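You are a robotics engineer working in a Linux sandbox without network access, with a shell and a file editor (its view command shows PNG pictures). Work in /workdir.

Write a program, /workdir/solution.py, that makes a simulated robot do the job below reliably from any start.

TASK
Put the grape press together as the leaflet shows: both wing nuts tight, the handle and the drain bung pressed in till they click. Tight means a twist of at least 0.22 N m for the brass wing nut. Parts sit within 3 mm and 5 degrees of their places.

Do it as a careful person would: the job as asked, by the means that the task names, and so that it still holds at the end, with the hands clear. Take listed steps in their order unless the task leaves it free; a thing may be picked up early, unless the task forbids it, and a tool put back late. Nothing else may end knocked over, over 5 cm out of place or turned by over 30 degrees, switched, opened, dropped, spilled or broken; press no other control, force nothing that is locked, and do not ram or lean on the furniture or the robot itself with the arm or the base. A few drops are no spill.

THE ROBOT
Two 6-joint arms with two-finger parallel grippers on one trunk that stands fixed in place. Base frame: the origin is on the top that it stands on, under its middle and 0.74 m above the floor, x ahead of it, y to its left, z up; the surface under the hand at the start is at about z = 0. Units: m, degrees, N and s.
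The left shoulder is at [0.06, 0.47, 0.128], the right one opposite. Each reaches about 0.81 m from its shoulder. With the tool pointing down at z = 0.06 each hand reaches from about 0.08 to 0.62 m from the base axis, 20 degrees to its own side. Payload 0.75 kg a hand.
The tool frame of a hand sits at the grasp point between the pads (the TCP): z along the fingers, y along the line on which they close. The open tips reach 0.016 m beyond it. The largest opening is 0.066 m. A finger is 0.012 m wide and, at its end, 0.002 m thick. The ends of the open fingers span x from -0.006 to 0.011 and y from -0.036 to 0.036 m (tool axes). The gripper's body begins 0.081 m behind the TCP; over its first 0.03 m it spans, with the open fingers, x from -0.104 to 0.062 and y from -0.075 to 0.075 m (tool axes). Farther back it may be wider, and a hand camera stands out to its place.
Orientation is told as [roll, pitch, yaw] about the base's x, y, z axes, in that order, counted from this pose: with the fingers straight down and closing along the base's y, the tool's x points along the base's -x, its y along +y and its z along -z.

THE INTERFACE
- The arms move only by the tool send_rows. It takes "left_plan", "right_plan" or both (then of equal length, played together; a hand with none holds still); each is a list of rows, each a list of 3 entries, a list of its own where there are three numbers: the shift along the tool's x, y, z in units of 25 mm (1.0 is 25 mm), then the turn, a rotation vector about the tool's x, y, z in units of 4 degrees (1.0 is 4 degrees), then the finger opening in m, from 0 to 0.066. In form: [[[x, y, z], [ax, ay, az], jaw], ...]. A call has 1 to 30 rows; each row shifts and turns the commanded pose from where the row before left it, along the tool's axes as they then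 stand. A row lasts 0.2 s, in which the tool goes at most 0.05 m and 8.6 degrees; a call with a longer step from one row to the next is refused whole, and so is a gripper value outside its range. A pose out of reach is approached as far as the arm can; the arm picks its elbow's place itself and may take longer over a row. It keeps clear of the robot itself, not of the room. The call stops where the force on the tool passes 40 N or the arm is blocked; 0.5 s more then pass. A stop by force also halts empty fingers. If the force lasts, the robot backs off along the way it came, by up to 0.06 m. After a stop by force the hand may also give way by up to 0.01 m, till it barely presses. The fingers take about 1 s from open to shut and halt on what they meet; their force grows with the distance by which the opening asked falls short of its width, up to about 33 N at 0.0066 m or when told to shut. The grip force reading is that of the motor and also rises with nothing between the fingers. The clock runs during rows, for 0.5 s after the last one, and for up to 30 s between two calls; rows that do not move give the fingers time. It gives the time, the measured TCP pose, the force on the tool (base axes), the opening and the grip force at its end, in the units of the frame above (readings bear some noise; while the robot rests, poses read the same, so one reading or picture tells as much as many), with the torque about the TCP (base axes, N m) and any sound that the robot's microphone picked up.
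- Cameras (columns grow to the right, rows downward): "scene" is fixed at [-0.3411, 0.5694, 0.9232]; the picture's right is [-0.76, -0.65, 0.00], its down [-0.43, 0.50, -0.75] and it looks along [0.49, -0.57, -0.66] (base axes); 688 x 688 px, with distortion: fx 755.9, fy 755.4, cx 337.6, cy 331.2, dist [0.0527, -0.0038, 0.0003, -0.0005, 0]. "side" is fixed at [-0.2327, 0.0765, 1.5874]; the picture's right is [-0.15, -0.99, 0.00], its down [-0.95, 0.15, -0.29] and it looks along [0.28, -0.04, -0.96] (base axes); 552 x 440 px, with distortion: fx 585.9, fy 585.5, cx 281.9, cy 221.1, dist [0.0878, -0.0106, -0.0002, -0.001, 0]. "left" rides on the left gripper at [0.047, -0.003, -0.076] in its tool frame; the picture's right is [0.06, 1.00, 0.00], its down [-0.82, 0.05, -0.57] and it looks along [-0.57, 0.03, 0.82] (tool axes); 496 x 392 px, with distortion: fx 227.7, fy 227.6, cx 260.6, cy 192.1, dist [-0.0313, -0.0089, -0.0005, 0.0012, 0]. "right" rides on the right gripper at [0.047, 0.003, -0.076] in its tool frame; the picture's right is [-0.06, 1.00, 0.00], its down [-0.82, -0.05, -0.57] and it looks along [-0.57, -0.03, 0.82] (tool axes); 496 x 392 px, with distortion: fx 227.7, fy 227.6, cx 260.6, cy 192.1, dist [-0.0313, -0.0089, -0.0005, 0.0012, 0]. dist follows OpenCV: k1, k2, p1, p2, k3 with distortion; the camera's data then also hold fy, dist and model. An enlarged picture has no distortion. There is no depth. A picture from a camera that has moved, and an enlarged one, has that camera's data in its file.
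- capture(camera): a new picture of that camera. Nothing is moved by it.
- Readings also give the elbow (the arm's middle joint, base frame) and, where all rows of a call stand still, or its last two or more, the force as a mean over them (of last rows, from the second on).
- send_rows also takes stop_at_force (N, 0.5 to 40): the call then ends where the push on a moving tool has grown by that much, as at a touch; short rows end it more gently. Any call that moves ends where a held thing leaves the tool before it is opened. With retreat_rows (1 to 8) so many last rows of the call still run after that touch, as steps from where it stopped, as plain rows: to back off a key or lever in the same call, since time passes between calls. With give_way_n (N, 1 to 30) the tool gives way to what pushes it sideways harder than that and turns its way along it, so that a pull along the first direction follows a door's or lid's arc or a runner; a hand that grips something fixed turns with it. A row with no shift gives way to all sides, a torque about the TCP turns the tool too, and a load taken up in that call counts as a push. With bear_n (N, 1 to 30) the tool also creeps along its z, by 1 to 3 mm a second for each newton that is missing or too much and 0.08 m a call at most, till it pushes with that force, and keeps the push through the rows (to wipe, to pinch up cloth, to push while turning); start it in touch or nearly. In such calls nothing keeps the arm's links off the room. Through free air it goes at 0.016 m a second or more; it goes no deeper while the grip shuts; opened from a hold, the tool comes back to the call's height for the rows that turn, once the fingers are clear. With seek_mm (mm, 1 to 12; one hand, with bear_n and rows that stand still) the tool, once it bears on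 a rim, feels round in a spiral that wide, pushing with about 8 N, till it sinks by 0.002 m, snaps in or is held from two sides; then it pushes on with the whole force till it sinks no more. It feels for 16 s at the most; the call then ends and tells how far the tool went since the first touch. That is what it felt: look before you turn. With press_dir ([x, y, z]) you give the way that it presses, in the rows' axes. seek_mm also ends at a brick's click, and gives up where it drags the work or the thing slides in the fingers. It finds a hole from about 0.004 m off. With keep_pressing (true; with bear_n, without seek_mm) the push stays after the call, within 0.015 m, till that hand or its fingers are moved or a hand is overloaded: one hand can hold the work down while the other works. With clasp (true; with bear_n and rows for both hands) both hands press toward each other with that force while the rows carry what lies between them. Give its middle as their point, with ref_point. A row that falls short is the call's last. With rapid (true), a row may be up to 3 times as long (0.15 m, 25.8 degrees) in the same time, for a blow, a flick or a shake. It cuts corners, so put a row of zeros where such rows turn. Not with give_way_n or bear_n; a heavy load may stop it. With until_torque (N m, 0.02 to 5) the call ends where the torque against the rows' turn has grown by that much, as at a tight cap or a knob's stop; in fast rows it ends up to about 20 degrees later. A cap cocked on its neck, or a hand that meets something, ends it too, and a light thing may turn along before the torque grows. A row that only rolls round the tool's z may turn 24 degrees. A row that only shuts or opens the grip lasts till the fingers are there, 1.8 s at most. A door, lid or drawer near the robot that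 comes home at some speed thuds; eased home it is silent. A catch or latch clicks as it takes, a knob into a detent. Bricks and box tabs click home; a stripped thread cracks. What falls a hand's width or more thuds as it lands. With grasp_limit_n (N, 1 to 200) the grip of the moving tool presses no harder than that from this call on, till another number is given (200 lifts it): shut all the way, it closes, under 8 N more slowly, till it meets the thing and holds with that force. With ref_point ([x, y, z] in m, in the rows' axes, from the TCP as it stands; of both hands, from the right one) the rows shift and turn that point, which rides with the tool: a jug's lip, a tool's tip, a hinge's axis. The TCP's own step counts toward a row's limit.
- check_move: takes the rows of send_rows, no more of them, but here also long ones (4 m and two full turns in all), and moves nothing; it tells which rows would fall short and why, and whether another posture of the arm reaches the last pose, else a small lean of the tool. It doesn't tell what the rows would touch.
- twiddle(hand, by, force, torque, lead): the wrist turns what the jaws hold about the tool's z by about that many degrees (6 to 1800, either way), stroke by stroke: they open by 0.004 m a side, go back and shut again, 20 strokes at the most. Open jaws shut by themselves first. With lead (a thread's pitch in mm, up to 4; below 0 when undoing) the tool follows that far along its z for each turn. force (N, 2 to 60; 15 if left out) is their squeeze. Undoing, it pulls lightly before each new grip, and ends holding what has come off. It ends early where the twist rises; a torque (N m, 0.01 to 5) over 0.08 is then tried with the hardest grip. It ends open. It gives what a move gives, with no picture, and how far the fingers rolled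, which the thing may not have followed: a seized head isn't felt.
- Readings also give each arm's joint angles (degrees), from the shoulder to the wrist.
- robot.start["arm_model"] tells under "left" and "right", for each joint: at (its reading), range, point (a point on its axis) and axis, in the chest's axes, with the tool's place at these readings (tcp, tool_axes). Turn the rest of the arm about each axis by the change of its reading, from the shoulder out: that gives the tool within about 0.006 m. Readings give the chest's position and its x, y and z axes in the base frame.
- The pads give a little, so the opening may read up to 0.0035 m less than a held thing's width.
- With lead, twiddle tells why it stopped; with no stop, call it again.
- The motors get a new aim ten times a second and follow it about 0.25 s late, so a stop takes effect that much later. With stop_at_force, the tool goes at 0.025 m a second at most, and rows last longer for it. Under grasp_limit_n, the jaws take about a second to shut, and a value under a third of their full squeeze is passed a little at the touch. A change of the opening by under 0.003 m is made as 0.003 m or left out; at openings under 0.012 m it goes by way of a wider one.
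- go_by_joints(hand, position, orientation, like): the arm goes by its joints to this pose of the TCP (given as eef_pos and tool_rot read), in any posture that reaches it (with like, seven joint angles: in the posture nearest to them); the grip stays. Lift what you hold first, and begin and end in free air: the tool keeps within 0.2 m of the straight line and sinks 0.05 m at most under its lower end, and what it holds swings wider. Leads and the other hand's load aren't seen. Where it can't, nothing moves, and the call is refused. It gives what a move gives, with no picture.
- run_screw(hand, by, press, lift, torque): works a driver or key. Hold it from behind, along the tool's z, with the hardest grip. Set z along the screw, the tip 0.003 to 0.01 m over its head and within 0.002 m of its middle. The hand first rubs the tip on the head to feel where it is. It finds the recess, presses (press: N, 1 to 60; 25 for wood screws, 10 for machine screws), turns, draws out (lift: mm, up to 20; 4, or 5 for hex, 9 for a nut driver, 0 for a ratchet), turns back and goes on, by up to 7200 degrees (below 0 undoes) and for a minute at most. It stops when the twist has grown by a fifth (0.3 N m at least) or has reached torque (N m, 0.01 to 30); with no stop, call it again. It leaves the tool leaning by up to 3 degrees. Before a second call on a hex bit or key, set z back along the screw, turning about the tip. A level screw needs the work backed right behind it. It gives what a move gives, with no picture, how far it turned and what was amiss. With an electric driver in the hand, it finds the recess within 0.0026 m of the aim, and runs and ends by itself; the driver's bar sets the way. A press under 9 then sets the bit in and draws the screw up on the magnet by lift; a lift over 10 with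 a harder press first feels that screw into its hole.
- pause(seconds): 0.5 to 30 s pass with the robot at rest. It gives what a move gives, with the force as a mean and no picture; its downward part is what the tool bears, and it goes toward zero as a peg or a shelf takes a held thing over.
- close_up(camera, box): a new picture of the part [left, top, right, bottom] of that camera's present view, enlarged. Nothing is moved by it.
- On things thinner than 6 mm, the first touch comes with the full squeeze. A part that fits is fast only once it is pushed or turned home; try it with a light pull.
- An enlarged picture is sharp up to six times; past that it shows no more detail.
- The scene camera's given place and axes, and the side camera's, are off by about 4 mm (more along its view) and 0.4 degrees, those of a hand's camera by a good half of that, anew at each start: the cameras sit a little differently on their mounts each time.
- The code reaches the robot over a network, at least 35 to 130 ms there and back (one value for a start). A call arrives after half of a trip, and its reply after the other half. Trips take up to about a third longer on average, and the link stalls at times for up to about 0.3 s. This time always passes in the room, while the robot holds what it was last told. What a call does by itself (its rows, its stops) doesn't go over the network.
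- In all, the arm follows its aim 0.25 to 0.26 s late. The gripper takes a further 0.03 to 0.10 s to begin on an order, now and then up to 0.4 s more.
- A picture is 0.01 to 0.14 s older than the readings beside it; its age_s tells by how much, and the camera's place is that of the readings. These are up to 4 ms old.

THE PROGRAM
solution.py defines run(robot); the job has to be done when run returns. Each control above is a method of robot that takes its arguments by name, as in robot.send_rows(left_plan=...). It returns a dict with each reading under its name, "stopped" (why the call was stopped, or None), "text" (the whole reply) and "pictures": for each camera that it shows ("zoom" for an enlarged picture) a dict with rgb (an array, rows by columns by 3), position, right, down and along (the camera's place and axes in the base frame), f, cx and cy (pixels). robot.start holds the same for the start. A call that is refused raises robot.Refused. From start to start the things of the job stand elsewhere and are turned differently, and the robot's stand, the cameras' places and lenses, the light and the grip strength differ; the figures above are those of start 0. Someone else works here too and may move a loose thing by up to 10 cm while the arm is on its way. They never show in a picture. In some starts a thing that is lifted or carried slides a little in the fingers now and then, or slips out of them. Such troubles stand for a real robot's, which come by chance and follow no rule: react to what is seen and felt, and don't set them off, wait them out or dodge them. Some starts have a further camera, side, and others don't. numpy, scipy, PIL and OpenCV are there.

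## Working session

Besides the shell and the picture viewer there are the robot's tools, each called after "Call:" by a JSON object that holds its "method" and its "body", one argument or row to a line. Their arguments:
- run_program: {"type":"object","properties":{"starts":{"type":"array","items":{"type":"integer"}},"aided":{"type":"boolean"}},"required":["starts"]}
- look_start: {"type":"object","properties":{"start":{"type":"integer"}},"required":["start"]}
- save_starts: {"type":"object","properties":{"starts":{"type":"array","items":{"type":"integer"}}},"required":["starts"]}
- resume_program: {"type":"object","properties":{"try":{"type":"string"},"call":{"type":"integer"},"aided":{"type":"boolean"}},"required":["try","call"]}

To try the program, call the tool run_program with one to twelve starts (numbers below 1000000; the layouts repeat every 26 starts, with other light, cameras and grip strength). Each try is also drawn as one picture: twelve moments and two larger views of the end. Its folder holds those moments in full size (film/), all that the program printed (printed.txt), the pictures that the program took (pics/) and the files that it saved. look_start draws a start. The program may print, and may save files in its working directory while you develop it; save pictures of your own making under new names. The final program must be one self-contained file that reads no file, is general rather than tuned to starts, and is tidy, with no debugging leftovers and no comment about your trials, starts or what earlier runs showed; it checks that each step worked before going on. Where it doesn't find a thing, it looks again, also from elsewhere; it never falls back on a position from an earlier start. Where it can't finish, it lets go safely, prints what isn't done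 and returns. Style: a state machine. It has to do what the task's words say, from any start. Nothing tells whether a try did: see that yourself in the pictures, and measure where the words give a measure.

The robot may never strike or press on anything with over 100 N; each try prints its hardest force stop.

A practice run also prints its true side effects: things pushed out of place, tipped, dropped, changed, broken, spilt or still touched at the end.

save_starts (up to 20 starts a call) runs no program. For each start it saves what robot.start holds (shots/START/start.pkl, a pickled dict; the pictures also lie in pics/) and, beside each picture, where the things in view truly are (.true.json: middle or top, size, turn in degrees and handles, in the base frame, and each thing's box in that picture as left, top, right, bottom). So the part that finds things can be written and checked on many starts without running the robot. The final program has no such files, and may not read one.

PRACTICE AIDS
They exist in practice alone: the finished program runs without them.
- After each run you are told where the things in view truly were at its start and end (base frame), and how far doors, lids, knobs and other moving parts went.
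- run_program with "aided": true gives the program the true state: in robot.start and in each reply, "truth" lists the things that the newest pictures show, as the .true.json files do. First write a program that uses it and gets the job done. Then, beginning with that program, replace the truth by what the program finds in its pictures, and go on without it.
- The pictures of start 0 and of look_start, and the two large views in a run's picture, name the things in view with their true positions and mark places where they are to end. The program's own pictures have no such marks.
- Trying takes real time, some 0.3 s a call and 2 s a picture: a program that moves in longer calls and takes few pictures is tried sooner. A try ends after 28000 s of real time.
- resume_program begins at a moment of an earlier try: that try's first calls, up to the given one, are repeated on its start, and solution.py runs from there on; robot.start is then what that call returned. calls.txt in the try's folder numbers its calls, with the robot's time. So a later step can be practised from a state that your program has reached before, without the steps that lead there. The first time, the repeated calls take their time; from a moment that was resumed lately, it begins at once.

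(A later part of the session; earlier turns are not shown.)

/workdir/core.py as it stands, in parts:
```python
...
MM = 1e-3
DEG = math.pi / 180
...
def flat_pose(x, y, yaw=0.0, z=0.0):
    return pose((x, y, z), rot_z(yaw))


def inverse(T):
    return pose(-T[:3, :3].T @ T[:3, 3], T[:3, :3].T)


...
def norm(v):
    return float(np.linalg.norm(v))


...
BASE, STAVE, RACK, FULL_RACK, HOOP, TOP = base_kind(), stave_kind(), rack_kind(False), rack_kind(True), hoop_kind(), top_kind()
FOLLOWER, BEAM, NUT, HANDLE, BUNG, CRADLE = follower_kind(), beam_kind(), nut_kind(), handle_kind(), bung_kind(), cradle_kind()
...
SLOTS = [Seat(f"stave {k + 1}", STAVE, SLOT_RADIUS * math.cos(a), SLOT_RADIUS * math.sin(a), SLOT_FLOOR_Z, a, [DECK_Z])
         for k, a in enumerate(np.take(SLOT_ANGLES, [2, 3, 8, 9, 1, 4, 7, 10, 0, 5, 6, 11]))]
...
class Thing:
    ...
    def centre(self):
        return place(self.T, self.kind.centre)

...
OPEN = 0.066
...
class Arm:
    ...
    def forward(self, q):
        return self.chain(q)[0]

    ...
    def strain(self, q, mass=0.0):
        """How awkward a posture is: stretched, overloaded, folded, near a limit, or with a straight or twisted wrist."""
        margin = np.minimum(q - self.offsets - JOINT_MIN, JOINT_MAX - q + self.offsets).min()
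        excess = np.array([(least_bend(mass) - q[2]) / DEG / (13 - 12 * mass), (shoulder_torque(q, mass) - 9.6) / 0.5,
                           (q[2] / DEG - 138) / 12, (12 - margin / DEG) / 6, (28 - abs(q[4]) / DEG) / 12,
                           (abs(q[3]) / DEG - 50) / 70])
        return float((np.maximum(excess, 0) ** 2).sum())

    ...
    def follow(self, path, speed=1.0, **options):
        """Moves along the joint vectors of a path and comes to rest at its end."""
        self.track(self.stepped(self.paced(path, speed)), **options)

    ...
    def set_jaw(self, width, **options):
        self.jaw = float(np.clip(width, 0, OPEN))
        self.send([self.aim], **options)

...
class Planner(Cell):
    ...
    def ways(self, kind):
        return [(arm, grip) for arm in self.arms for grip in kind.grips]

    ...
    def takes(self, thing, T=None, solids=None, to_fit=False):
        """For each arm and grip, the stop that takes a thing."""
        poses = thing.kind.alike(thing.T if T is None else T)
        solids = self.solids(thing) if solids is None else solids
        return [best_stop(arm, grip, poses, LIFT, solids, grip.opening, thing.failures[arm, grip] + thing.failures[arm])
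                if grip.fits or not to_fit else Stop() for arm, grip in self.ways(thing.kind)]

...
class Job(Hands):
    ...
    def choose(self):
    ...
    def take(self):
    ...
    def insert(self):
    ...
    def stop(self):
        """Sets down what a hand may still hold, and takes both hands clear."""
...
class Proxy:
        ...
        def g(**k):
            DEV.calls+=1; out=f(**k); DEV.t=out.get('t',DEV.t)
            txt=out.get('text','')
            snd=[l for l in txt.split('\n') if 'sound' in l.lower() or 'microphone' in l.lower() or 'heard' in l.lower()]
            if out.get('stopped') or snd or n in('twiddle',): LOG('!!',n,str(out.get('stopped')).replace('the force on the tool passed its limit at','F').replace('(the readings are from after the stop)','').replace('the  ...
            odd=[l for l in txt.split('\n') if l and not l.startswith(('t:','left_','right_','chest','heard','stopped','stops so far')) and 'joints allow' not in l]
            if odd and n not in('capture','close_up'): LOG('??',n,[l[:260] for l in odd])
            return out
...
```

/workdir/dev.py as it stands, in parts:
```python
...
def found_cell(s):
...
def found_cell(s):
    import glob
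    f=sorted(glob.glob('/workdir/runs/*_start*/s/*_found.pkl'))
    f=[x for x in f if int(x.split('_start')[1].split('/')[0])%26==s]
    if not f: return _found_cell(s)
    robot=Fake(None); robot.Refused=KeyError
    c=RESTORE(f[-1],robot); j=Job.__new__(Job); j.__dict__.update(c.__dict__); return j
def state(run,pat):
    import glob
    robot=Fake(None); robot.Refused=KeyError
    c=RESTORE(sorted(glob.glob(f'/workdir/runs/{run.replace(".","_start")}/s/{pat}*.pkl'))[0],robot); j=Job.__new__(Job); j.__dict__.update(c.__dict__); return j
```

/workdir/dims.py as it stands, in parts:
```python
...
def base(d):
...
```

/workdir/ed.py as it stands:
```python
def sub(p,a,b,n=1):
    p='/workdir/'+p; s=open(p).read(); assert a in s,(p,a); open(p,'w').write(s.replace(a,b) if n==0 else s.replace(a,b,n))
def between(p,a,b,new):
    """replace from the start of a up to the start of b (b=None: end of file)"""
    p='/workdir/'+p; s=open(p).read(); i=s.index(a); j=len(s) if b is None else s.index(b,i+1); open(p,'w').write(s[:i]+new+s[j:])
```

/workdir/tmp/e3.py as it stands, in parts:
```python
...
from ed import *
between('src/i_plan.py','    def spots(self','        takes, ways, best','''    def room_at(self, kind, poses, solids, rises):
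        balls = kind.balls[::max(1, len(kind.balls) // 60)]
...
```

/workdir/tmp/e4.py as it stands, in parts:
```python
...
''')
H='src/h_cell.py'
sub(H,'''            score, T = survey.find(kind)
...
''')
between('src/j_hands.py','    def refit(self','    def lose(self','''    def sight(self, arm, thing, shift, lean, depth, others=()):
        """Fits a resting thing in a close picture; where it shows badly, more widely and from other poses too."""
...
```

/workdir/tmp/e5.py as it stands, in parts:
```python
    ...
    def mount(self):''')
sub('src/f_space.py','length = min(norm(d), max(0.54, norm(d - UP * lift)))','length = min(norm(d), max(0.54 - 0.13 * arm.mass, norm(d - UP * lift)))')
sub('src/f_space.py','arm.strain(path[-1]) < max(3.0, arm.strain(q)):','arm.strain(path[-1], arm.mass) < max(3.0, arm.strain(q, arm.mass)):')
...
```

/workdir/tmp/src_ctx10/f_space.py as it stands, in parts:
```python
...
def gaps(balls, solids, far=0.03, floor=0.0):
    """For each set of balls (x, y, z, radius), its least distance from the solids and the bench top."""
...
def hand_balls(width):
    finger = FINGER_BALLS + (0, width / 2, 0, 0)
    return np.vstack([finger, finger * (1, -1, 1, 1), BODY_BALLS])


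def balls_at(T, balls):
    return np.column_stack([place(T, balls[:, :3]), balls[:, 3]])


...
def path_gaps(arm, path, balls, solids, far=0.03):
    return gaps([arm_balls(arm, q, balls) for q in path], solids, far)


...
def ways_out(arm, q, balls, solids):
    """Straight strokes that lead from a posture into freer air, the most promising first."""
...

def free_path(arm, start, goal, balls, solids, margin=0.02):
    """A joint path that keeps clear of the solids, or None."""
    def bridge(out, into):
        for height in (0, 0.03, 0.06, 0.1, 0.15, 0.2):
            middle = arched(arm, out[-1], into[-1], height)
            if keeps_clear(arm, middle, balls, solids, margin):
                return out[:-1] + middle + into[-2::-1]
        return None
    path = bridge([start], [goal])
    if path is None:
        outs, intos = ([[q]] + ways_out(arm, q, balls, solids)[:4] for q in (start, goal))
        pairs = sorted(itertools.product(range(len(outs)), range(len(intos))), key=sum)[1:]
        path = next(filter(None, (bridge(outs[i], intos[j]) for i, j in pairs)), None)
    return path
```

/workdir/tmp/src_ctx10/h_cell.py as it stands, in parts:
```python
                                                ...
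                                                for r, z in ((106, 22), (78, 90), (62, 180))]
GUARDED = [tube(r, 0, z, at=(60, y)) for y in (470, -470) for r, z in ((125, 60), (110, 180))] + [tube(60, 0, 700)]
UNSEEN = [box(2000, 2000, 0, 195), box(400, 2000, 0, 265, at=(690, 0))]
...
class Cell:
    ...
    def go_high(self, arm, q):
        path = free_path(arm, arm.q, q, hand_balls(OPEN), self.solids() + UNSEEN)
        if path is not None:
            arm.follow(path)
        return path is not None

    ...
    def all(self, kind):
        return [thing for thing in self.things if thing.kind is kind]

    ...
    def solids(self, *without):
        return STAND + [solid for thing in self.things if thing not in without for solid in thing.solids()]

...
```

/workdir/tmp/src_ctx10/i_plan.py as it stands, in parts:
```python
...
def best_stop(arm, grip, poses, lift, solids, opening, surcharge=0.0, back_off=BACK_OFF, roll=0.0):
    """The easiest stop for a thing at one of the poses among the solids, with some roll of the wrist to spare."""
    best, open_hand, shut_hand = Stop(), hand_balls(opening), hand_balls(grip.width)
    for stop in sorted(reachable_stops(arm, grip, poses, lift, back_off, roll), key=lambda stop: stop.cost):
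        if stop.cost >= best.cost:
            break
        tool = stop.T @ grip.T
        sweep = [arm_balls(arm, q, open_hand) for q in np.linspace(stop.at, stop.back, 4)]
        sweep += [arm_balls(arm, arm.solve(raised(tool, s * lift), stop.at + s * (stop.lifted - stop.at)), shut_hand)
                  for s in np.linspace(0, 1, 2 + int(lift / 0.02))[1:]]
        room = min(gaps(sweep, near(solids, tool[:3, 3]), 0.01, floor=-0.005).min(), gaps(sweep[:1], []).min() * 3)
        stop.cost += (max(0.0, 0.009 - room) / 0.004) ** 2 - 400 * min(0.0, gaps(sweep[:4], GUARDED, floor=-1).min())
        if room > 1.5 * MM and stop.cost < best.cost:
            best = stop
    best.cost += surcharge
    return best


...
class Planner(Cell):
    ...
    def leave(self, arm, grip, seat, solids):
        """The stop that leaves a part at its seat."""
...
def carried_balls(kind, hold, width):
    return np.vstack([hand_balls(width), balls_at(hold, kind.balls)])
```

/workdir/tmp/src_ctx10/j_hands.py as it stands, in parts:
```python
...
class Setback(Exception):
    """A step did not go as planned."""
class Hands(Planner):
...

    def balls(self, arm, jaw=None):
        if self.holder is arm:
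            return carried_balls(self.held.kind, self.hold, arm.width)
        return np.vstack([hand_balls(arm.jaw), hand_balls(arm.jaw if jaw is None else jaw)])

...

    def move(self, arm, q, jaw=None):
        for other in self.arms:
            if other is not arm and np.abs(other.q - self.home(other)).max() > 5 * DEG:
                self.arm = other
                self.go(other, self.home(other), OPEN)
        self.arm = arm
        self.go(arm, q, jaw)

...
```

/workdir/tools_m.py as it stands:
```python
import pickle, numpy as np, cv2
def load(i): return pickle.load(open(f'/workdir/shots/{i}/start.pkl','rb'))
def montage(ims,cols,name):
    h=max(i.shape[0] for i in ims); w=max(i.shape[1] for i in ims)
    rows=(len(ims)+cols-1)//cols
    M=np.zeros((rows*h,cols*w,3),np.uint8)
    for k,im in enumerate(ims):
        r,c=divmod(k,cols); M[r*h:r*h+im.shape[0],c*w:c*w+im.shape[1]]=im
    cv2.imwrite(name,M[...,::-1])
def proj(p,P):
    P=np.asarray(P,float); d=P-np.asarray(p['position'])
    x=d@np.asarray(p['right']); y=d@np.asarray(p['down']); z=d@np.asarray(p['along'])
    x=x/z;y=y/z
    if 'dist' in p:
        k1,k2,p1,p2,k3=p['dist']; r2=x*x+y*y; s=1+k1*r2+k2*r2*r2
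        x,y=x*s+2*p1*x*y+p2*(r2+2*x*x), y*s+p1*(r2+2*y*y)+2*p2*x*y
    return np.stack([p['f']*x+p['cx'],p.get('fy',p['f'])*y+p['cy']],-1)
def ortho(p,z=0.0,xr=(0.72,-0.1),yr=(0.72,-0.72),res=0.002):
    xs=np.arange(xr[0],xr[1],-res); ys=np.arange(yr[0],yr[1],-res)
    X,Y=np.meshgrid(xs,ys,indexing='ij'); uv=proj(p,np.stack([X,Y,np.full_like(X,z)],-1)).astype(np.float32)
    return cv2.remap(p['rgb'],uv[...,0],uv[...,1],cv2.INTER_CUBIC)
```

```bash
cd /workdir && cat dev.py hooks.py x_all.py build.py ed.py; cat tmp/p3.py; cat tmp/h1.py; cat tmp/h2.py; cat sb lg
```

```text
from core import *
from tools_m import montage, load
import pickle
np.set_printoptions(precision=2,suppress=True,linewidth=200)
def overlay(pic,placed,scale=1,blockers=(),gamma=0.75,spacing=3.,crop=None):
    """placed: (mesh, T in camera)"""
    im=(255*(pic.rgb/255.)**gamma).astype(np.uint8)
    if scale!=1: im=cv2.resize(im,None,fx=scale,fy=scale,interpolation=cv2.INTER_CUBIC)
    tri=triangles_in_view(list(placed)+list(blockers)); al=[]
    for m,T in placed:
        o=Outline(pic,m,T,tri,spacing=spacing/scale,limit=4000)
        uv=(pic.pixels(place(T,o.points))+.5)*scale-.5; al.append(uv)
        for u in np.round(uv).astype(int): cv2.circle(im,(int(u[0]),int(u[1])),0,(0,255,255),-1)
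    if crop is not None:
        al=np.vstack(al)
        if len(al):
            lo=np.maximum(al.min(0)-crop,0).astype(int); hi=(al.max(0)+crop).astype(int); im=im[lo[1]:hi[1],lo[0]:hi[0]]
    return im
def fitsize(im,s): 
    k=s/max(im.shape[:2]); return cv2.resize(im,None,fx=k,fy=k,interpolation=cv2.INTER_AREA if k<1 else cv2.INTER_CUBIC)
def fit_dims(maker,d,free,views,sig=(12,8,5,3,2,1.5,1,1),verbose=True,dsig=5.):
    """views: list of [picture, T_world_obj(list), prior sigma(6)]; pose nudge per view"""
    d=dict(d); d0=dict(d); X=[np.zeros(6) for v in views]; nf=len(free)
    for sg in sig:
        m=maker(d); dm=[(maker({**d,k:d[k]+0.05}).corners-m.corners)/0.05 for k in free]
        rows=[]
        for i,(pic,T,pr) in enumerate(views):
            Ci=inverse(pic.camera); Tc=Ci@nudged(T,X[i]); o=Outline(pic,m,Tc,triangles_in_view([(m,Tc)]),limit=1500)
            if len(o)==0: continue
            uv=pic.pixels(place(Tc,o.points)); c,w=edge_candidates(pic,o,uv,int(max(3,2.5*sg)))
            J=np.zeros((len(o),nf+6*len(views)))
            for k in range(nf):
                e=m.edges[o.edge]; dp=dm[k][e[:,0]]*(1-o.share[:,None])+dm[k][e[:,1]]*o.share[:,None]
                J[:,k]=((pic.pixels(place(Tc,o.points+dp*0.01))-uv)*o.normal).sum(1)/0.01
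            for k in range(6):
                v=X[i].copy(); v[k]+=1e-5
                J[:,nf+6*i+k]=((pic.pixels(place(Ci@nudged(T,v),o.points))-uv)*o.normal).sum(1)/1e-5
            rows.append((J,c,w))
        J,c,w=(np.concatenate(a) for a in zip(*rows))
        P=np.r_[np.full(nf,1/dsig**2),np.concatenate([1/np.array(v[2])**2 for v in views])]; x0=np.r_[[d[k]-d0[k] for k in free],np.concatenate(X)]
        dx=np.zeros(len(P))
        for it in range(8):
            r=c-(J@dx)[:,None]; p=w*np.exp(-.5*(r/sg)**2); p/=p.sum(1,keepdims=True)+0.15; W=p.sum(1); t=(p*c).sum(1)
            H=J.T@(J*W[:,None])/(4*sg**2)+np.diag(P); dx=np.linalg.solve(H,J.T@t/(4*sg**2)-P*x0)
        for k,n in enumerate(free): d[n]+=dx[k]
        for i in range(len(views)): X[i]+=dx[nf+6*i:nf+6*i+6]
    sd=np.sqrt(np.diag(np.linalg.inv(H)))
    if verbose: print(', '.join(f'{n}={d[n]:.1f}({sd[k]:.1f})' for k,n in enumerate(free)),' inl %.2f'%W.mean())
    return d,[nudged(v[1],x) for v,x in zip(views,X)]
class Fake:
    def __init__(self,start): self.start=start
def survey_cell(s):
    import glob
    d=pickle.load(open(glob.glob(f'/workdir/runs/012_start{s}/survey.pkl')[0],'rb'))
    c=Cell(Fake(d['start']))
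    for a,m,v in zip(c.arms,d['mounts'],d['x'][:24].reshape(2,12)): a.nominal_mount=m; a.offsets=v[:6]; a.mount_error=v[6:]
    c.calibration=Calibration(c.arms,d['base'])
    c.pictures=[unraw(r,c) for r in d['pics']]
    return c
def unraw(r,c):
    p=Picture(r,r['camera'])
    if r['hand']: p.arm=c.arms[HANDS.index(r['hand'])]; p.reading=r['reading']; p.width=r['width']
    return p
def bright(rgb,g=.7): return (255*(rgb/255.)**g).astype(np.uint8)
def found_cell(s):
    import os
    f=f'/workdir/tmp/things_{s}.pkl'
    if not os.path.exists(f):
        c=survey_cell(s); c.find_things()
        pickle.dump((c.robot.start,[(a.nominal_mount,a.offsets,a.mount_error) for a in c.arms],[([n for n,v in globals().items() if v is t.kind and n.isupper()][0],t.T) for t in c.things]),open(f,'wb'))
    st,A,th=pickle.load(open(f,'rb')); c=Job(Fake(st))
    for a,v in zip(c.arms,A): a.nominal_mount,a.offsets,a.mount_error=v
    c.things=[Thing(globals()[n],T) for n,T in th]; c.base=c.things[0]; c.calibration=Calibration(c.arms,c.base.T)
    return c
LAY=[2,3,5,6,7,9,12,14,16,19,22,23]
def shot(f):
    z=np.load(f); d=dict(rgb=cv2.imdecode(z['jpg'],1),f=z['f'][0],fy=z['f'][1],cx=z['c'][0],cy=z['c'][1])
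    if len(z['dist']): d['dist']=z['dist']
    p=Picture(d,z['cam'],z['white']); p.width=float(z['width']); p.tool=z['tool']; return p,z['Ts']
def shots(pat):
    import glob; return [shot(f) for f in sorted(glob.glob('/workdir/runs/'+pat+'.npz'))]
def run_cell(run):
    """the state saved after look in a run, with the survey pictures rebuilt from pics/"""
    import glob,json,core
    from PIL import Image
    f=sorted(glob.glob(f'/workdir/runs/{run}/s/*_found.pkl'))[0]; n=int(os.path.basename(f)[:4])
    robot=Fake(None); robot.Refused=KeyError
    c=RESTORE(f,robot); pics=[]
    for p in sorted(glob.glob(f'/workdir/runs/{run}/pics/*.png')):
        k,cam=os.path.basename(p)[:-4].split('_')[:2]
        if not 11<int(k)<=n or cam=='zoom': continue
        d=json.load(open(p[:-4]+'.json')); d['rgb']=np.array(Image.open(p).convert('RGB'))
        a=next((a for a in c.arms if a.hand==cam),None)
        pic=Picture(d,white=a.white if a else None)
        if a:
            T=pic.camera@inverse(a.nominal_mount); o=a.offsets; a.offsets=o*0
            pic.arm,pic.width=a,0.066; pic.reading=max(a.postures(T) or [a.solve(T,a.reading)],key=lambda q:q[4]); a.offsets=o
        pics.append(pic)
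    return c,pics
_found_cell=found_cell
def found_cell(s):
    import glob
    f=sorted(glob.glob('/workdir/runs/*_start*/s/*_found.pkl'))
    f=[x for x in f if int(x.split('_start')[1].split('/')[0])%26==s]
    if not f: return _found_cell(s)
    robot=Fake(None); robot.Refused=KeyError
    c=RESTORE(f[-1],robot); j=Job.__new__(Job); j.__dict__.update(c.__dict__); return j
def state(run,pat):
    import glob
    robot=Fake(None); robot.Refused=KeyError
    c=RESTORE(sorted(glob.glob(f'/workdir/runs/{run.replace(".","_start")}/s/{pat}*.pkl'))[0],robot); j=Job.__new__(Job); j.__dict__.update(c.__dict__); return j

# ---- dev hooks
import pickle,time,sys,types,io,os,traceback,glob
np.set_printoptions(precision=2,suppress=True,linewidth=220)
class DEV: f=None; calls=0; t=0; n=0; pics=True; first=0
def f6(v): return '[%s|%s]'%(' '.join('%.1f'%x for x in v[:3]*1e3),' '.join('%.1f'%x for x in v[3:]/DEG))
def LOG(*a):
    if DEV.f: print('%d %.0f'%(DEV.calls,DEV.t),*[('%.2f'%x if isinstance(x,float) else x) for x in a],file=DEV.f,flush=True)
def raw(p): return dict(rgb=p.rgb,f=p.f[0],fy=p.f[1],cx=p.centre[0],cy=p.centre[1],camera=p.camera,hand=p.arm.hand if p.arm else None,reading=p.reading,width=p.width,white=p.white,**({} if p.dist is None else dict(dist=p.dist)))
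def SHOW(tag,view,*placed):
    if not (DEV.f and DEV.pics): return
    pic=view.picture; im=(255*(pic.rgb/255.)**.7).astype(np.uint8).copy()
    for (m,T),col in zip(placed,[(0,255,255),(0,255,0),(255,0,255)]*9):
        o=view.outline(m,T,spacing=4.)
        for u in np.round(view.pixels(T,o.points)).astype(int): cv2.circle(im,(int(u[0]),int(u[1])),0,col,-1)
    os.makedirs('v',exist_ok=True); name='v/%04d_%s'%(DEV.calls,tag.replace(' ','_'))
    cv2.imwrite(name+'.jpg',im[...,::-1],[cv2.IMWRITE_JPEG_QUALITY,92])
    np.savez(name+'.npz',cam=inverse(view.to_camera),Ts=[T for m,T in placed],f=pic.f,c=pic.centre,dist=[] if pic.dist is None else pic.dist,white=pic.white,width=pic.width or 0,
             tool=pic.arm.forward(pic.reading+pic.arm.offsets) if pic.arm else np.eye(4),jpg=cv2.imencode('.jpg',pic.rgb,[cv2.IMWRITE_JPEG_QUALITY,97,cv2.IMWRITE_JPEG_SAMPLING_FACTOR,cv2.IMWRITE_JPEG_SAMPLING_FACTOR_444])[1])
class Proxy:
    def __init__(self,r): self.r=r; self.start=r.start; self.Refused=r.Refused
    def __getattr__(self,n):
        f=getattr(self.r,n)
        def g(**k):
            DEV.calls+=1; out=f(**k); DEV.t=out.get('t',DEV.t)
            txt=out.get('text','')
            snd=[l for l in txt.split('\n') if 'sound' in l.lower() or 'microphone' in l.lower() or 'heard' in l.lower()]
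            if out.get('stopped') or snd or n in('twiddle',): LOG('!!',n,str(out.get('stopped')).replace('the force on the tool passed its limit at','F').replace('(the readings are from after the stop)','').replace('the commanded pose is now the measured one','cmd=meas')[:230],snd,[out[h+'_joint angles'][3] for h in HANDS], txt[:400].replace('\n',' / ') if n=='twiddle' else '')
            odd=[l for l in txt.split('\n') if l and not l.startswith(('t:','left_','right_','chest','heard','stopped','stops so far')) and 'joints allow' not in l]
            if odd and n not in('capture','close_up'): LOG('??',n,[l[:260] for l in odd])
            return out
        return g
def _kinds(): return {n:v for n,v in globals().items() if isinstance(v,Kind)}
def SAVE(obj,tag):
    if not DEV.f: return
    K={id(v):('k',n) for n,v in _kinds().items()}
    for n,v in _kinds().items():
        K[id(v.mesh)]=('m',n)
        for i,g in enumerate(v.grips): K[id(g)]=('g',n,i)
    for i,v in enumerate(SEATS): K[id(v)]=('s',i)
    class P(pickle.Pickler):
        def persistent_id(s,o):
            if isinstance(o,Proxy): return ('r',0)
            if isinstance(o,type) and globals().get(o.__name__) is o and o.__module__==Kind.__module__: return ('c',o.__name__)
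            return K.get(id(o))
    os.makedirs('s',exist_ok=True)
    f=os.path.abspath('s/%04d_%s.pkl'%(DEV.calls,tag.replace(' ','_')))
    P(open(f,'wb')).dump(obj); r=max((a.reply for a in obj.arms),key=lambda r:r['t'])
    open('states.txt','a').write('%s %.2f %.4f\n'%(os.path.basename(f),r['t'],r['left_eef_pos'][0]+r['right_eef_pos'][1]))
def RESTORE(path,robot):
    class U(pickle.Unpickler):
        def persistent_load(s,p): return robot if p[0]=='r' else SEATS[p[1]] if p[0]=='s' else globals()[p[1]].grips[p[2]] if p[0]=='g' else globals()[p[1]].mesh if p[0]=='m' else globals()[p[1]]
    DEV.calls=int(os.path.basename(path)[:4])
    return U(open(path,'rb')).load()
def begin(robot):
    DEV.f=open('log.txt','w'); cv2.setNumThreads(1); return Proxy(robot)
def RESUME(robot):
    """the saved state whose time is nearest to robot.start's"""
    t=robot.start['t']; best=None
    for d0,l in [(os.path.dirname(p),l) for p in sorted(glob.glob('/workdir/runs/*/states.txt')) for l in open(p)]:
        f,tt,w=l.split(); f=d0+'/s/'+f
        d=abs(float(tt)-t)+100*abs(float(w)-robot.start['left_eef_pos'][0]-robot.start['right_eef_pos'][1])
        if os.path.exists(f) and (best is None or d<=best[0]): best=(d,f)
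    LOG('resume',best); c=RESTORE(best[1],robot)
    for a in c.arms: a.robot=robot
    return c
def SNAP(c,tag):
    if not DEV.f: return
    os.makedirs('v',exist_ok=True); a=c.arm
    ims=[a.photo().rgb]+[c.fixed_photo(n).rgb for n in c.fixed_cameras[:1]]
    for k,im in enumerate(ims): cv2.imwrite('v/%04d_snap_%s%d.jpg'%(DEV.calls,tag,k),(255*(im/255.)**.7).astype(np.uint8)[...,::-1])
    LOG('snap',tag,a.hand,a.tool[:3,3],'w',a.width*1e3)
def KEEP(c,thing,near):
    if not DEV.f: return
    r=[(a.reply,a.lens) for a in c.arms]; pics=c.pictures; c.pictures=[]; c.kept=[raw(p) for p in pics]
    for a in c.arms: a.reply={k:v for k,v in a.reply.items() if k!='pictures'}
    SAVE(c,'search'); c.pictures=pics; c.kept=None
def drive(robot,seats=None,limit=4000):
    robot=begin(robot); c=Job(robot); t0=time.process_time()
    if seats: SEATS[:]=seats
    try:
        while c.state!='done' and DEV.t<limit:
            if c.state=='stop' and c.open_seats() and c.calibration:
                LOG('SKIP',c.seat.name); print('SKIP',c.seat.name); SAVE(c,'skip')
                if c.held: c.step()
                c.lost=[]; c.finished.append(c.open_seats()[0]); c.setbacks=0; c.state='choose'
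            c.step()
    except Exception: LOG(traceback.format_exc()); print('CRASH',traceback.format_exc()[-150:])
    LOG('END',len(c.finished),'cpu',time.process_time()-t0); print('END',len(c.finished),'t %.0f'%DEV.t)

def run(robot): drive(robot)
import glob,sys,re
def text(): return ''.join(open(f).read() for f in sorted(glob.glob('/workdir/src/*.py')))
if __name__=='__main__':
    t=text(); hooks=open('/workdir/hooks.py').read()
    open('/workdir/core.py','w').write(t+hooks)
    if len(sys.argv)>1:
        if sys.argv[1]=='final': out=''.join(l for l in t.splitlines(True) if not l.rstrip().endswith('#D'))
        else: out=t+hooks+open(sys.argv[1]).read()
        open('/workdir/solution.py','w').write(out)
def sub(p,a,b,n=1):
    p='/workdir/'+p; s=open(p).read(); assert a in s,(p,a); open(p,'w').write(s.replace(a,b) if n==0 else s.replace(a,b,n))
def between(p,a,b,new):
    """replace from the start of a up to the start of b (b=None: end of file)"""
    p='/workdir/'+p; s=open(p).read(); i=s.index(a); j=len(s) if b is None else s.index(b,i+1); open(p,'w').write(s[:i]+new+s[j:])
from dev import *
import core,time
for s in [int(a) for a in sys.argv[1:]] or LAY:
    c=found_cell(s); t=time.time(); out=[]
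    while c.open_seats() and len(out)<30:
        t0=time.time()
        try: c.choose()
        except Setback as e:
            out.append('FAIL '+str(e)); th=c.plan.thing; th.seat=c.seat; th.T=c.base.T@c.seat.T; c.finished.append(c.seat); continue
        p=c.plan; p.thing.T=p.rest if p.rest is not None else raised(p.leave.T,-c.seat.slide); p.thing.seat=c.seat if p.rest is None else None
        if p.rest is not None: out.append('[relay %s %s%d %.1f (%.2f,%.2f) %.0fs]'%(p.thing.kind.name,p.arm.hand[0],p.thing.kind.grips.index(p.grip),p.cost,*p.leave.T[:2,3],time.time()-t0))
        else:
            c.finished.append(c.seat)
            if c.seat.kind is not STAVE or p.cost>3.5: out.append('%s %s%d %.1f'%(c.seat.name[:4],p.arm.hand[0],p.thing.kind.grips.index(p.grip),p.cost))
    print(s,'%.0fs'%(time.time()-t),' | '.join(out),flush=True)
from dev import *
import time
for run in ('044.52','044.64'):
    c=found_cell(int(run[4:])%26) if run=='044.64' else state(run,'0447')
    if run=='044.64':
        for t,s in zip(c.all(STAVE),SLOTS): t.seat=s; t.T=c.base.T@s.T
        c.all(BEAM)[0].T=flat_pose(0.1,-0.03,0)
    c.finished=list(SLOTS); c.setbacks=0; c.attempts.clear()
    for t in c.things: t.failures.clear()
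    c.choose(); p=c.plan; arm=p.arm; print(run,p.thing.kind.name,arm.hand,p.cost,p.rest is None,p.take.lifted/DEG,p.leave.lifted/DEG)
    balls=carried_balls(p.thing.kind,inverse(p.grip.T),p.grip.width); S=c.solids(p.thing)
    print('gaps',path_gaps(arm,[p.take.at,p.take.lifted,p.leave.lifted],balls,S)*1e3,[len(ways_out(arm,q,balls,S)) for q in (p.take.lifted,p.leave.lifted)])
    for t in c.things:
        g=path_gaps(arm,[p.take.at,p.take.lifted],balls,t.solids())
        if t is not p.thing and g.min()<0.02 and g[1]<0.02: print(t.kind.name,t.centre,g*1e3)
c=state('044.56','0399'); part=c.all(HOOP)[0]; print(f6(offset(c.base.T@HOOP_SEAT.T,part.T)))
for arm in c.arms:
  for k,g in enumerate(HOOP.presses):
    for T in HOOP.alike(part.T):
        for st in reachable_stops(arm,g,[T],LIFT,BACK_OFF,0):
            sw=[arm_balls(arm,q,hand_balls(0)) for q in (st.at,st.back,st.lifted)]
            w=min(c.things,key=lambda t: 1 if t is part else gaps(sw,t.solids()).min())
            print(arm.hand,k,(T@g.T)[:3,3],'%.1f'%st.cost,gaps(sw,c.solids(part))*1e3,w.kind.name)
from dev import *
import time
c=state('044.52','*found'); b=c.all(BEAM)[0]; print(b.T[:3,3],yaw_of(b.T)/DEG,c.crowds(b))
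print([round(s.cost,1) for s in c.takes(b)])
print([round(s.cost,1) for s in c.leaves(BEAM_SEAT,c.solids(b))])
print(len(c.spots(b,0.025)))
t=time.time(); p,cost=c.relay(b,c.leaves(BEAM_SEAT,c.solids(b)),c.spots(b,0.025)); print(p and p.rest[:3,3],cost,time.time()-t)
#!/bin/bash
# sb RUN n_before [max] [width]: context of setbacks
grep -v '^  ' /workdir/runs/$1/log.txt | sed -e 's/ sd \[[^]]*\]//' -e 's/np.float64//g' | grep -B${2:-4} -m${3:-3} SETBACK | cut -c1-${4:-170}
#!/bin/bash
grep -v '^  ' /workdir/runs/$1/log.txt | sed -e 's/ sd \[[^]]*\]//' | cut -c1-${2:-110}
```

```bash
cd /workdir && sed -n 150,334p src/d_vision.py
```

```text
    if material == BRASS:
        return soft((b - 1.7 * a - 0.1) / 0.1) * soft((b - 0.22) / 0.1)
    if material == BLACK:
        return soft((-0.26 - v) / 0.18) * soft((0.005 - a - b) / 0.065)
    if material == TIN:
        return soft((-0.04 - a - b) / 0.04) * soft((v + 0.75) / 0.2)
    if material == PAPER:
        return soft((v - 0.22) / 0.1) * soft(-(a + b) / 0.05)
    return np.full(a.shape, 0.6, np.float32)


def suits(log, materials):
    """likeness for rows of colours, each row with a material of its own."""
    out = np.empty(log.shape[:-1], np.float32)
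    for material in np.unique(materials):
        rows = materials == material
        out[rows] = likeness(log[rows], material)
    return out


GLOSS = np.full(7, 0.1)      # what an edge counts for where its colour is off, as in a highlight
GLOSS[[BLACK, BRASS]] = 0.7, 0.5


def edge_profiles(picture, outline, uv, reach):
    """How much each place within reach along each sample's normal looks like its edge."""
    step = 0.5 if reach <= 8 else 1.0
    pad = int(2 / step)
    s = np.arange(-reach - 2, reach + 2.01, step, dtype=np.float32)
    n = outline.normal.astype(np.float32)
    line = uv.astype(np.float32)[:, None] + s[None, :, None] * n[:, None]
    along = np.stack([n[:, 1], -n[:, 0]], 1)[:, None]
    colour = sum(cv2.remap(picture.log, line + k * along, None, cv2.INTER_LINEAR, borderMode=cv2.BORDER_REPLICATE)
                 for k in (-1.2, 0.0, 1.2)) / 3
    half = pad // 2
    change = colour[:, pad + half:-half] - colour[:, half:-pad - half]
    grey = change.mean(2)
    strength = np.sqrt(grey ** 2 + 4 * ((change - grey[..., None]) ** 2).sum(2))
    strength = np.where(outline.rim[:, None], np.maximum(-grey, 0), strength)
    least = GLOSS[outline.material][:, None]
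    return s[pad:-pad], strength, least + (1 - least) * suits(colour[:, :-2 * pad], outline.material)


def edge_candidates(picture, outline, uv, reach, count=4):
    """The few best edge places of each sample, as offsets along its normal with weights."""
    s, strength, like = edge_profiles(picture, outline, uv, reach)
    lo, mid, hi = strength[:, :-2], strength[:, 1:-1], strength[:, 2:]
    weight = np.where((mid >= lo) & (mid > hi), mid ** 2 / (mid ** 2 + 0.1 ** 2) * like[:, 1:-1], 0)
    fine = s[1:-1] + (s[1] - s[0]) * 0.5 * (lo - hi) / np.minimum(lo - 2 * mid + hi, -1e-9)
    best = np.argsort(-weight, axis=1)[:, :count]
    weight = np.take_along_axis(weight, best, 1)
    return np.where(weight > 0, np.take_along_axis(fine, best, 1), 0), weight


class View:
    """A picture, its camera's pose in some frame, and the things there that may be in the way."""

    def __init__(self, picture, camera, blockers=()):
        self.picture, self.to_camera = picture, inverse(camera)
        self.blockers = triangles_in_view([(mesh, self.to_camera @ T) for mesh, T in blockers])
        self._clear = None

    def sight(self, points):
        """For a grid of far points: their pixels, and weights that are zero where they do not show."""
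        picture = self.picture
        if self._clear is None:
            uv = np.stack(np.meshgrid(*(np.arange(4, n, 8) for n in picture.size)), -1)
            rays = np.concatenate([(uv - picture.centre) / picture.f, np.ones(uv.shape[:2] + (1,))], 2) * 3
            clear = np.float32(~hidden(rays.reshape(-1, 3), self.blockers)).reshape(uv.shape[:2])
            self._clear = cv2.erode(clear, np.ones((3, 3)))
        local = place(self.to_camera, points).astype(np.float32)
        uv, depth = picture.pixels(local).astype(np.float32), local[..., 2]
        height = (inverse(self.to_camera)[2, 3] - points[..., 2]).astype(np.float32)
        sharpness = np.minimum(picture.f[0] / np.maximum(depth, 0.05) / 600, 1.5) * height ** 2 / (local ** 2).sum(-1)
        return uv, cv2.remap(self._clear, uv / 8 - 0.5, None, cv2.INTER_NEAREST) * (depth > 0.05) * sharpness ** 2

    def outline(self, mesh, T, **options):
        T = self.to_camera @ T
        return Outline(self.picture, mesh, T, np.concatenate([self.blockers, triangles_in_view([(mesh, T)])]), **options)

    def pixels(self, T, points):
        return self.picture.pixels(place(self.to_camera @ T, points))

    def scale(self, point):
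        """Pixels per metre at a point."""
        return self.picture.f[0] / max(0.03, place(self.to_camera, point)[2])


class Fit:
    """A fitted pose with its covariance, the share of the edge samples that were found, and their number."""

    def __init__(self, T, cov=None, share=0.0, count=0):
        self.T, self.cov, self.share, self.count = T, cov, share, count


def spread(shift, angle):
    """The covariance of a nudge from standard deviations in mm and degrees."""
    return np.diag(np.r_[np.broadcast_to(shift, 3) * MM, np.broadcast_to(angle, 3) * DEG] ** 2 + 1e-12)


def about(cov, lever):
    """The covariance of a body's nudge, told for the point that lies `lever` from the one it was told for."""
    A = np.eye(6)
    A[:3, 3:] = np.cross(np.eye(3), lever).T
    return A @ cov @ A.T


def turned(cov, R):
    A = np.kron(np.eye(2), R)
    return A @ cov @ A.T


def fit_pose(mesh, prior, cov, views, start=None, widths=(3, 2, 1.2, 0.8, 0.6)):
    """Slides a mesh onto the edges in the views, from a start pose and with a prior."""
    stiffness = np.linalg.inv(cov)
    x = np.zeros(6) if start is None else offset(prior, start)
    result = Fit(nudged(prior, x), cov)
    fine = max(1.0, 0.35 * MM * max(view.scale(prior[:3, 3]) for view in views))
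    for index, width in enumerate(np.maximum(widths, 0.6 * fine)):
        T = nudged(prior, x)
        if index % 2 == 0:
            outlines = [(view, view.outline(mesh, T, spacing=3.0)) for view in views]
        rows = []
        for view, outline in outlines:
            if len(outline):
                uv = view.pixels(T, outline.points)
                moved = [view.pixels(nudged(T, 1e-5 * e), outline.points) - uv for e in np.eye(6)]
                rows.append(((np.stack(moved, 1) * outline.normal[:, None]).sum(2) / 1e-5,
                             *edge_candidates(view.picture, outline, uv, max(3, int(2.5 * width)))))
        if not rows:
            break
        J, places, weight = (np.concatenate(column) for column in zip(*rows))
        step, noise = np.zeros(6), 6 * width ** 2
        for _ in range(7):
            p = weight * np.exp(-0.5 * ((places - (J @ step)[:, None]) / width) ** 2)
            p /= p.sum(1, keepdims=True) + 0.1
            H = J.T @ (J * p.sum(1, keepdims=True)) / noise + stiffness
            step = np.linalg.solve(H, J.T @ (p * places).sum(1) / noise - stiffness @ x)
        x = offset(prior, nudged(T, step))
        found = (weight * np.exp(-0.5 * ((places - (J @ step)[:, None]) / fine) ** 2)).max(1)
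        result = Fit(nudged(prior, x), np.linalg.inv(H), float(found.mean()), len(found))
    return result


def pose_scores(mesh, T, nudges, views, blur):
    """How well the mesh's edges meet the pictures' at each small nudge of the pose T."""
    total, count = np.zeros(len(nudges)), 0
    turns = Rotation.from_rotvec(nudges[:, 3:]).as_matrix()
    for view in views:
        outline = view.outline(mesh, T, spacing=3.0, limit=160)
        if not len(outline):
            continue
        picture, R = view.picture, view.to_camera[:3, :3]
        points = np.einsum("kij,nj->nki", R @ turns, outline.points @ T[:3, :3].T)
        uv = picture.pixels(points + place(view.to_camera, T[:3, 3] + nudges[:, :3])).astype(np.float32)
        n = outline.normal.astype(np.float32)
        doubled = np.stack([n[:, 0] ** 2 - n[:, 1] ** 2, 2 * n[:, 0] * n[:, 1]], 1)
        edge = (cv2.remap(picture.grain(blur), uv, None, cv2.INTER_LINEAR) * doubled[:, None]).sum(2)
        colour = cv2.remap(picture.log, uv - (1.5 + blur) * n[:, None], None, cv2.INTER_NEAREST)
        total += (np.minimum(edge, 0.8) * (0.25 + 0.75 * suits(colour, outline.material))).sum(0)
        count += len(outline)
    return total / max(count, 20)


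def find_pose(mesh, prior, cov, views, tries=3, samples=1500):
    """Searches the prior's spread for the mesh, and fits it from the most promising poses."""
    values, axes = np.linalg.eigh(cov)
    draws = np.random.default_rng(0).uniform(-2.5, 2.5, (samples, 6))
    draws[0] = 0
    nudges = draws * np.sqrt(np.maximum(values, 0)) @ axes.T
    reach = max(view.scale(prior[:3, 3]) for view in views) * math.sqrt(np.linalg.eigvalsh(cov[:3, :3])[-1])
    blur = 1.5 if reach < 8 else 3.0 if reach < 25 else 5.0
    scores = pose_scores(mesh, prior, nudges, views, blur) - 0.002 * (draws ** 2).sum(1)
    corners = place(pose(R=prior[:3, :3]), mesh.corners[::max(1, len(mesh.corners) // 12)])
    apart = 1.5 * blur / max(view.scale(prior[:3, 3]) for view in views)
    fits = [fit_pose(mesh, prior, cov, views)] if tries > 1 else []
    for _ in range(tries):
        best = nudges[np.argmax(scores)]
        fits.append(fit_pose(mesh, prior, cov, views, nudged(prior, best), (1.3 * blur, blur, 1.5, 1.0, 0.8, 0.6)))
        d = nudges - best
        scores[np.linalg.norm(d[:, None, :3] + np.cross(d[:, None, 3:], corners), axis=2).max(1) < apart] = -1
    stiffness = np.linalg.inv(cov)
    return max(fits, key=lambda f: f.share * min(1.0, f.count / 30)
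               - 0.002 * offset(prior, f.T) @ stiffness @ offset(prior, f.T))
```

```bash
cd /workdir && cp -r src tmp/src_ctx11 && cat > tmp/e1.py <<'EOF'
import sys; sys.path.insert(0,'/workdir')
from ed import *
sub('src/f_space.py','''def free_path(arm, start''','''LEVERS = np.array([0.45, 0.45, 0.35, 0.2, 0.25, 0.1])     # how far each joint moves the hand, in m per radian


def winding_path(arm, start, goal, balls, solids, margin=0.01):
    """A joint path between two trees of clear postures that grow from its ends, or None."""
    ends, random = np.array([start, goal]), np.random.default_rng(0)
    room = path_gaps(arm, ends, balls, solids, margin)
    most_strain = max(2.5, *(arm.strain(q, arm.mass) for q in ends)) + 0.5

    def clear_stretch(a, b):
        path = np.linspace(a, b, 2 + int(norm((b - a) * LEVERS) / 0.008))
        way = np.linalg.norm((path[:, None] - ends) * LEVERS, axis=2)
        least = np.minimum(margin, (0.8 * room - 0.0005 + 0.1 * np.maximum(way - 0.03, 0)).min(1))
        good = (path_gaps(arm, path, balls, solids, margin) >= least) & [arm.strain(q, arm.mass) < most_strain for q in path]
        return path[:max(1, np.argmin(np.r_[good, False]))]

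    def grow(tree, target, longest):
        """Extends a tree, which is a list of branches from its root, toward a posture."""
        branch = min(tree, key=lambda branch: norm((branch[-1] - target) * LEVERS))
        step = (target - branch[-1]) * min(1.0, longest / max(1e-9, norm((target - branch[-1]) * LEVERS)))
        stretch = clear_stretch(branch[-1], branch[-1] + step)
        if len(stretch) > 1:
            branch = branch + list(stretch[1:])
            tree.append(branch)
        return branch
    trees = [[start]], [[goal]]
    for index in range(1200):
        own, other = trees[index % 2], trees[1 - index % 2]
        target = own[random.integers(len(own))][-1] + random.normal(size=6) * random.uniform(0.01, 0.07) / LEVERS
        first = grow(own, target, 0.12)
        second = grow(other, first[-1], 9.0)
        if np.allclose(first[-1], second[-1]):
            path = (first + second[-2::-1])[::1 - 2 * (index % 2)]
            for _ in range(80):
                i, j = np.sort(random.integers(len(path), size=2))
                stretch = clear_stretch(path[i], path[j])
                if j > i + 1 and np.allclose(stretch[-1], path[j]):
                    path[i:j + 1] = stretch
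            return path
    return None


def free_path(arm, start''')
sub('src/f_space.py','''for i, j in pairs)), None)
    return path
''','''for i, j in pairs)), None)
    return path or winding_path(arm, start, goal, balls, solids)
''')
sub('src/h_cell.py','''((125, 60), (110, 180))]''','''((113, 90), (40, 200))]''')
sub('src/i_plan.py','''        stop.cost += (max(0.0, 0.009 - room) / 0.004) ** 2 - 400 * min(0.0, gaps(sweep[:4], GUARDED, floor=-1).min())
''','''        guarded = gaps([balls_at(arm.forward(q - arm.offsets), OPEN_HAND) for q in (stop.at, stop.back)], GUARDED, floor=-1).min()
        stop.cost += (max(0.0, 0.009 - room) / 0.004) ** 2 + (max(0.0, 0.004 - guarded) / 0.003) ** 2
''')
sub('src/f_space.py','''def balls_at(T''','''OPEN_HAND = hand_balls(OPEN)


def balls_at(T''')
sub('src/h_cell.py','hand_balls(OPEN)','OPEN_HAND',0)
between('src/j_hands.py','    def balls(self','    def move(self','''    def balls(self, arm):
        return carried_balls(self.held.kind, self.hold, arm.width) if self.holder is arm else hand_balls(arm.jaw)

    def route(self, arm, q):
        path = free_path(arm, arm.q, q, self.balls(arm), self.solids(self.held))
        if path is None:
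            raise Setback("no free path")
        return path

    def travel(self, arm, path):
        room = path_gaps(arm, path, self.balls(arm), self.solids(self.held))
        arm.follow(path, np.clip(room / 0.025, 0.25, 1.0))

    def room_for_jaw(self, arm, jaw):
        sweep = np.vstack([hand_balls(width) for width in np.linspace(arm.jaw, jaw, 5)])
        return path_gaps(arm, [arm.q], sweep, self.solids(), 0.03)[0]

    def go(self, arm, q, jaw=None):
        """Goes to a posture; the empty fingers take a new opening first, where they have the room."""
        if jaw is not None and abs(jaw - arm.jaw) > 1 * MM:
            if self.room_for_jaw(arm, jaw) < 6 * MM:
                for path in ways_out(arm, arm.q, self.balls(arm), self.solids())[:1]:
                    self.travel(arm, path)
            if self.room_for_jaw(arm, jaw) < 0.02:
                arm.set_jaw(jaw)
            arm.jaw = jaw
        self.travel(arm, self.route(arm, q))

''')
EOF
python3 tmp/e1.py && python3 build.py && cat > tmp/h3.py <<'EOF'
from dev import *
import time
for run in ('044.52','044.64'):
    c=found_cell(int(run[4:])%26) if run=='044.64' else state(run,'0447')
    if run=='044.64':
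        for t,s in zip(c.all(STAVE),SLOTS): t.seat=s; t.T=c.base.T@s.T
        c.all(BEAM)[0].T=flat_pose(0.1,-0.03,0)
    c.finished=list(SLOTS); c.setbacks=0; c.attempts.clear()
    for t in c.things: t.failures.clear()
    c.choose(); p=c.plan; arm=p.arm; print(run,p.thing.kind.name,arm.hand,p.cost,p.rest is None,p.take.lifted/DEG,p.leave.lifted/DEG)
    balls=carried_balls(p.thing.kind,inverse(p.grip.T),p.grip.width); S=c.solids(p.thing)
    t=time.time(); path=winding_path(arm,p.take.lifted,p.leave.lifted,balls,S); print(path and len(path),time.time()-t)
    if path: print(path_gaps(arm,path,balls,S)*1e3); print(np.array(path[::8])/DEG)
EOF
./py tmp/h3.py
```

```text
044.52 eared hoop left 0.2111587027547115 False [-42.97  32.16  76.99   0.19  70.77 -49.63] [ -12.65    8.04  115.31    0.     56.65 -102.65]
None 21.56543755531311
044.64 eared hoop left 4.4184289166397095 True [ -55.38   16.79  114.64   61.3    39.24 -101.91] [-78.46  28.44  60.71  41.42  83.39 -81.31]
61 0.8338484764099121
[27.84 30.   30.   30.   30.   30.   30.   30.   30.   28.45 25.84 21.4  16.92 12.4  12.38 12.25 12.2  11.05 12.16 11.64 11.65 12.3  13.48 15.2  17.13 18.81 20.68 21.9  23.76 21.59 19.53 18.07 17.37
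 16.79 16.56 16.09 16.54 17.57 18.25 18.63 18.27 18.72 19.03 19.28 19.54 19.68 19.91 20.76 21.34 19.82 16.82 14.5  13.02 11.31 11.3   9.98  8.9   8.34  7.81  7.85 12.81]
[[ -55.38   16.79  114.64   61.3    39.24 -101.91]
 [ -59.29   17.4   106.29   58.63   42.41  -99.79]
 [ -62.9    16.6   101.01   59.13   48.    -99.87]
 [ -65.72   17.7    93.41   56.33   53.82  -99.52]
 [ -68.73   19.92   85.81   52.95   59.89  -95.64]
 [ -71.74   22.17   78.22   49.55   65.97  -91.64]
 [ -74.76   24.43   70.62   46.15   72.06  -87.64]
 [ -77.43   26.97   63.63   42.87   79.    -83.42]]
```

```bash
cd /workdir && diff -rq src tmp/src_ctx11; grep -n "winding_path\|OPEN_HAND\|room_for_jaw" src/*.py | cut -c1-140; cat > tmp/t1.py <<'EOF'
from dev import *
for s in range(24):
    try: c=found_cell(s)
    except Exception as e: print(s,'none'); continue
    out=[]
    for t in c.things:
        if t.kind in (NUT,BUNG,HANDLE,FOLLOWER,TOP,HOOP,BEAM):
            tk=c.takes(t); best=min(st.cost+g.cost for st,(a,g) in zip(tk,c.ways(t.kind)))
            r=min(norm(t.centre[:2]-a.shoulder[:2]) for a in c.arms)
            if best>1.5: out.append('%s r%.0f %.1f'%(t.kind.name,r*1e3,best))
    print(s,out,flush=True)
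EOF
./py tmp/t1.py
```

```text
Files src/f_space.py and tmp/src_ctx11/f_space.py differ
Files src/h_cell.py and tmp/src_ctx11/h_cell.py differ
Files src/i_plan.py and tmp/src_ctx11/i_plan.py differ
Files src/j_hands.py and tmp/src_ctx11/j_hands.py differ
src/f_space.py:48:OPEN_HAND = hand_balls(OPEN)
src/f_space.py:117:def winding_path(arm, start, goal, balls, solids, margin=0.01):
src/f_space.py:169:    return path or winding_path(arm, start, goal, balls, solids)
src/h_cell.py:35:        path = free_path(arm, arm.q, q, OPEN_HAND, self.solids() + UNSEEN)
src/h_cell.py:42:        clear = path_gaps(arm, found, OPEN_HAND, self.solids() + UNSEEN, 0.04)
src/i_plan.py:43:        guarded = gaps([balls_at(arm.forward(q - arm.offsets), OPEN_HAND) for q in (stop.at, stop.back)], GUARDED, floor=-1
src/j_hands.py:30:    def room_for_jaw(self, arm, jaw):
src/j_hands.py:37:            if self.room_for_jaw(arm, jaw) < 6 * MM:
src/j_hands.py:40:            if self.room_for_jaw(arm, jaw) < 0.02:
0 []
1 ['wing nut r146 2.5']
2 []
3 []
4 ['bung r129 34.1']
5 []
6 ['wing nut r374 1.6']
7 []
8 []
9 ['wing nut r459 29.3']
10 []
11 []
12 ['wing nut r133 24.5']
13 ['wing nut r131 1000.0']
14 []
15 ['eared hoop r507 1.9']
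16 []
17 []
18 []
19 []
20 ['wing nut r451 2.1']
21 ['wing nut r388 1.8', 'bung r397 7.3']
22 ['eared hoop r430 1000.1']
23 []
```

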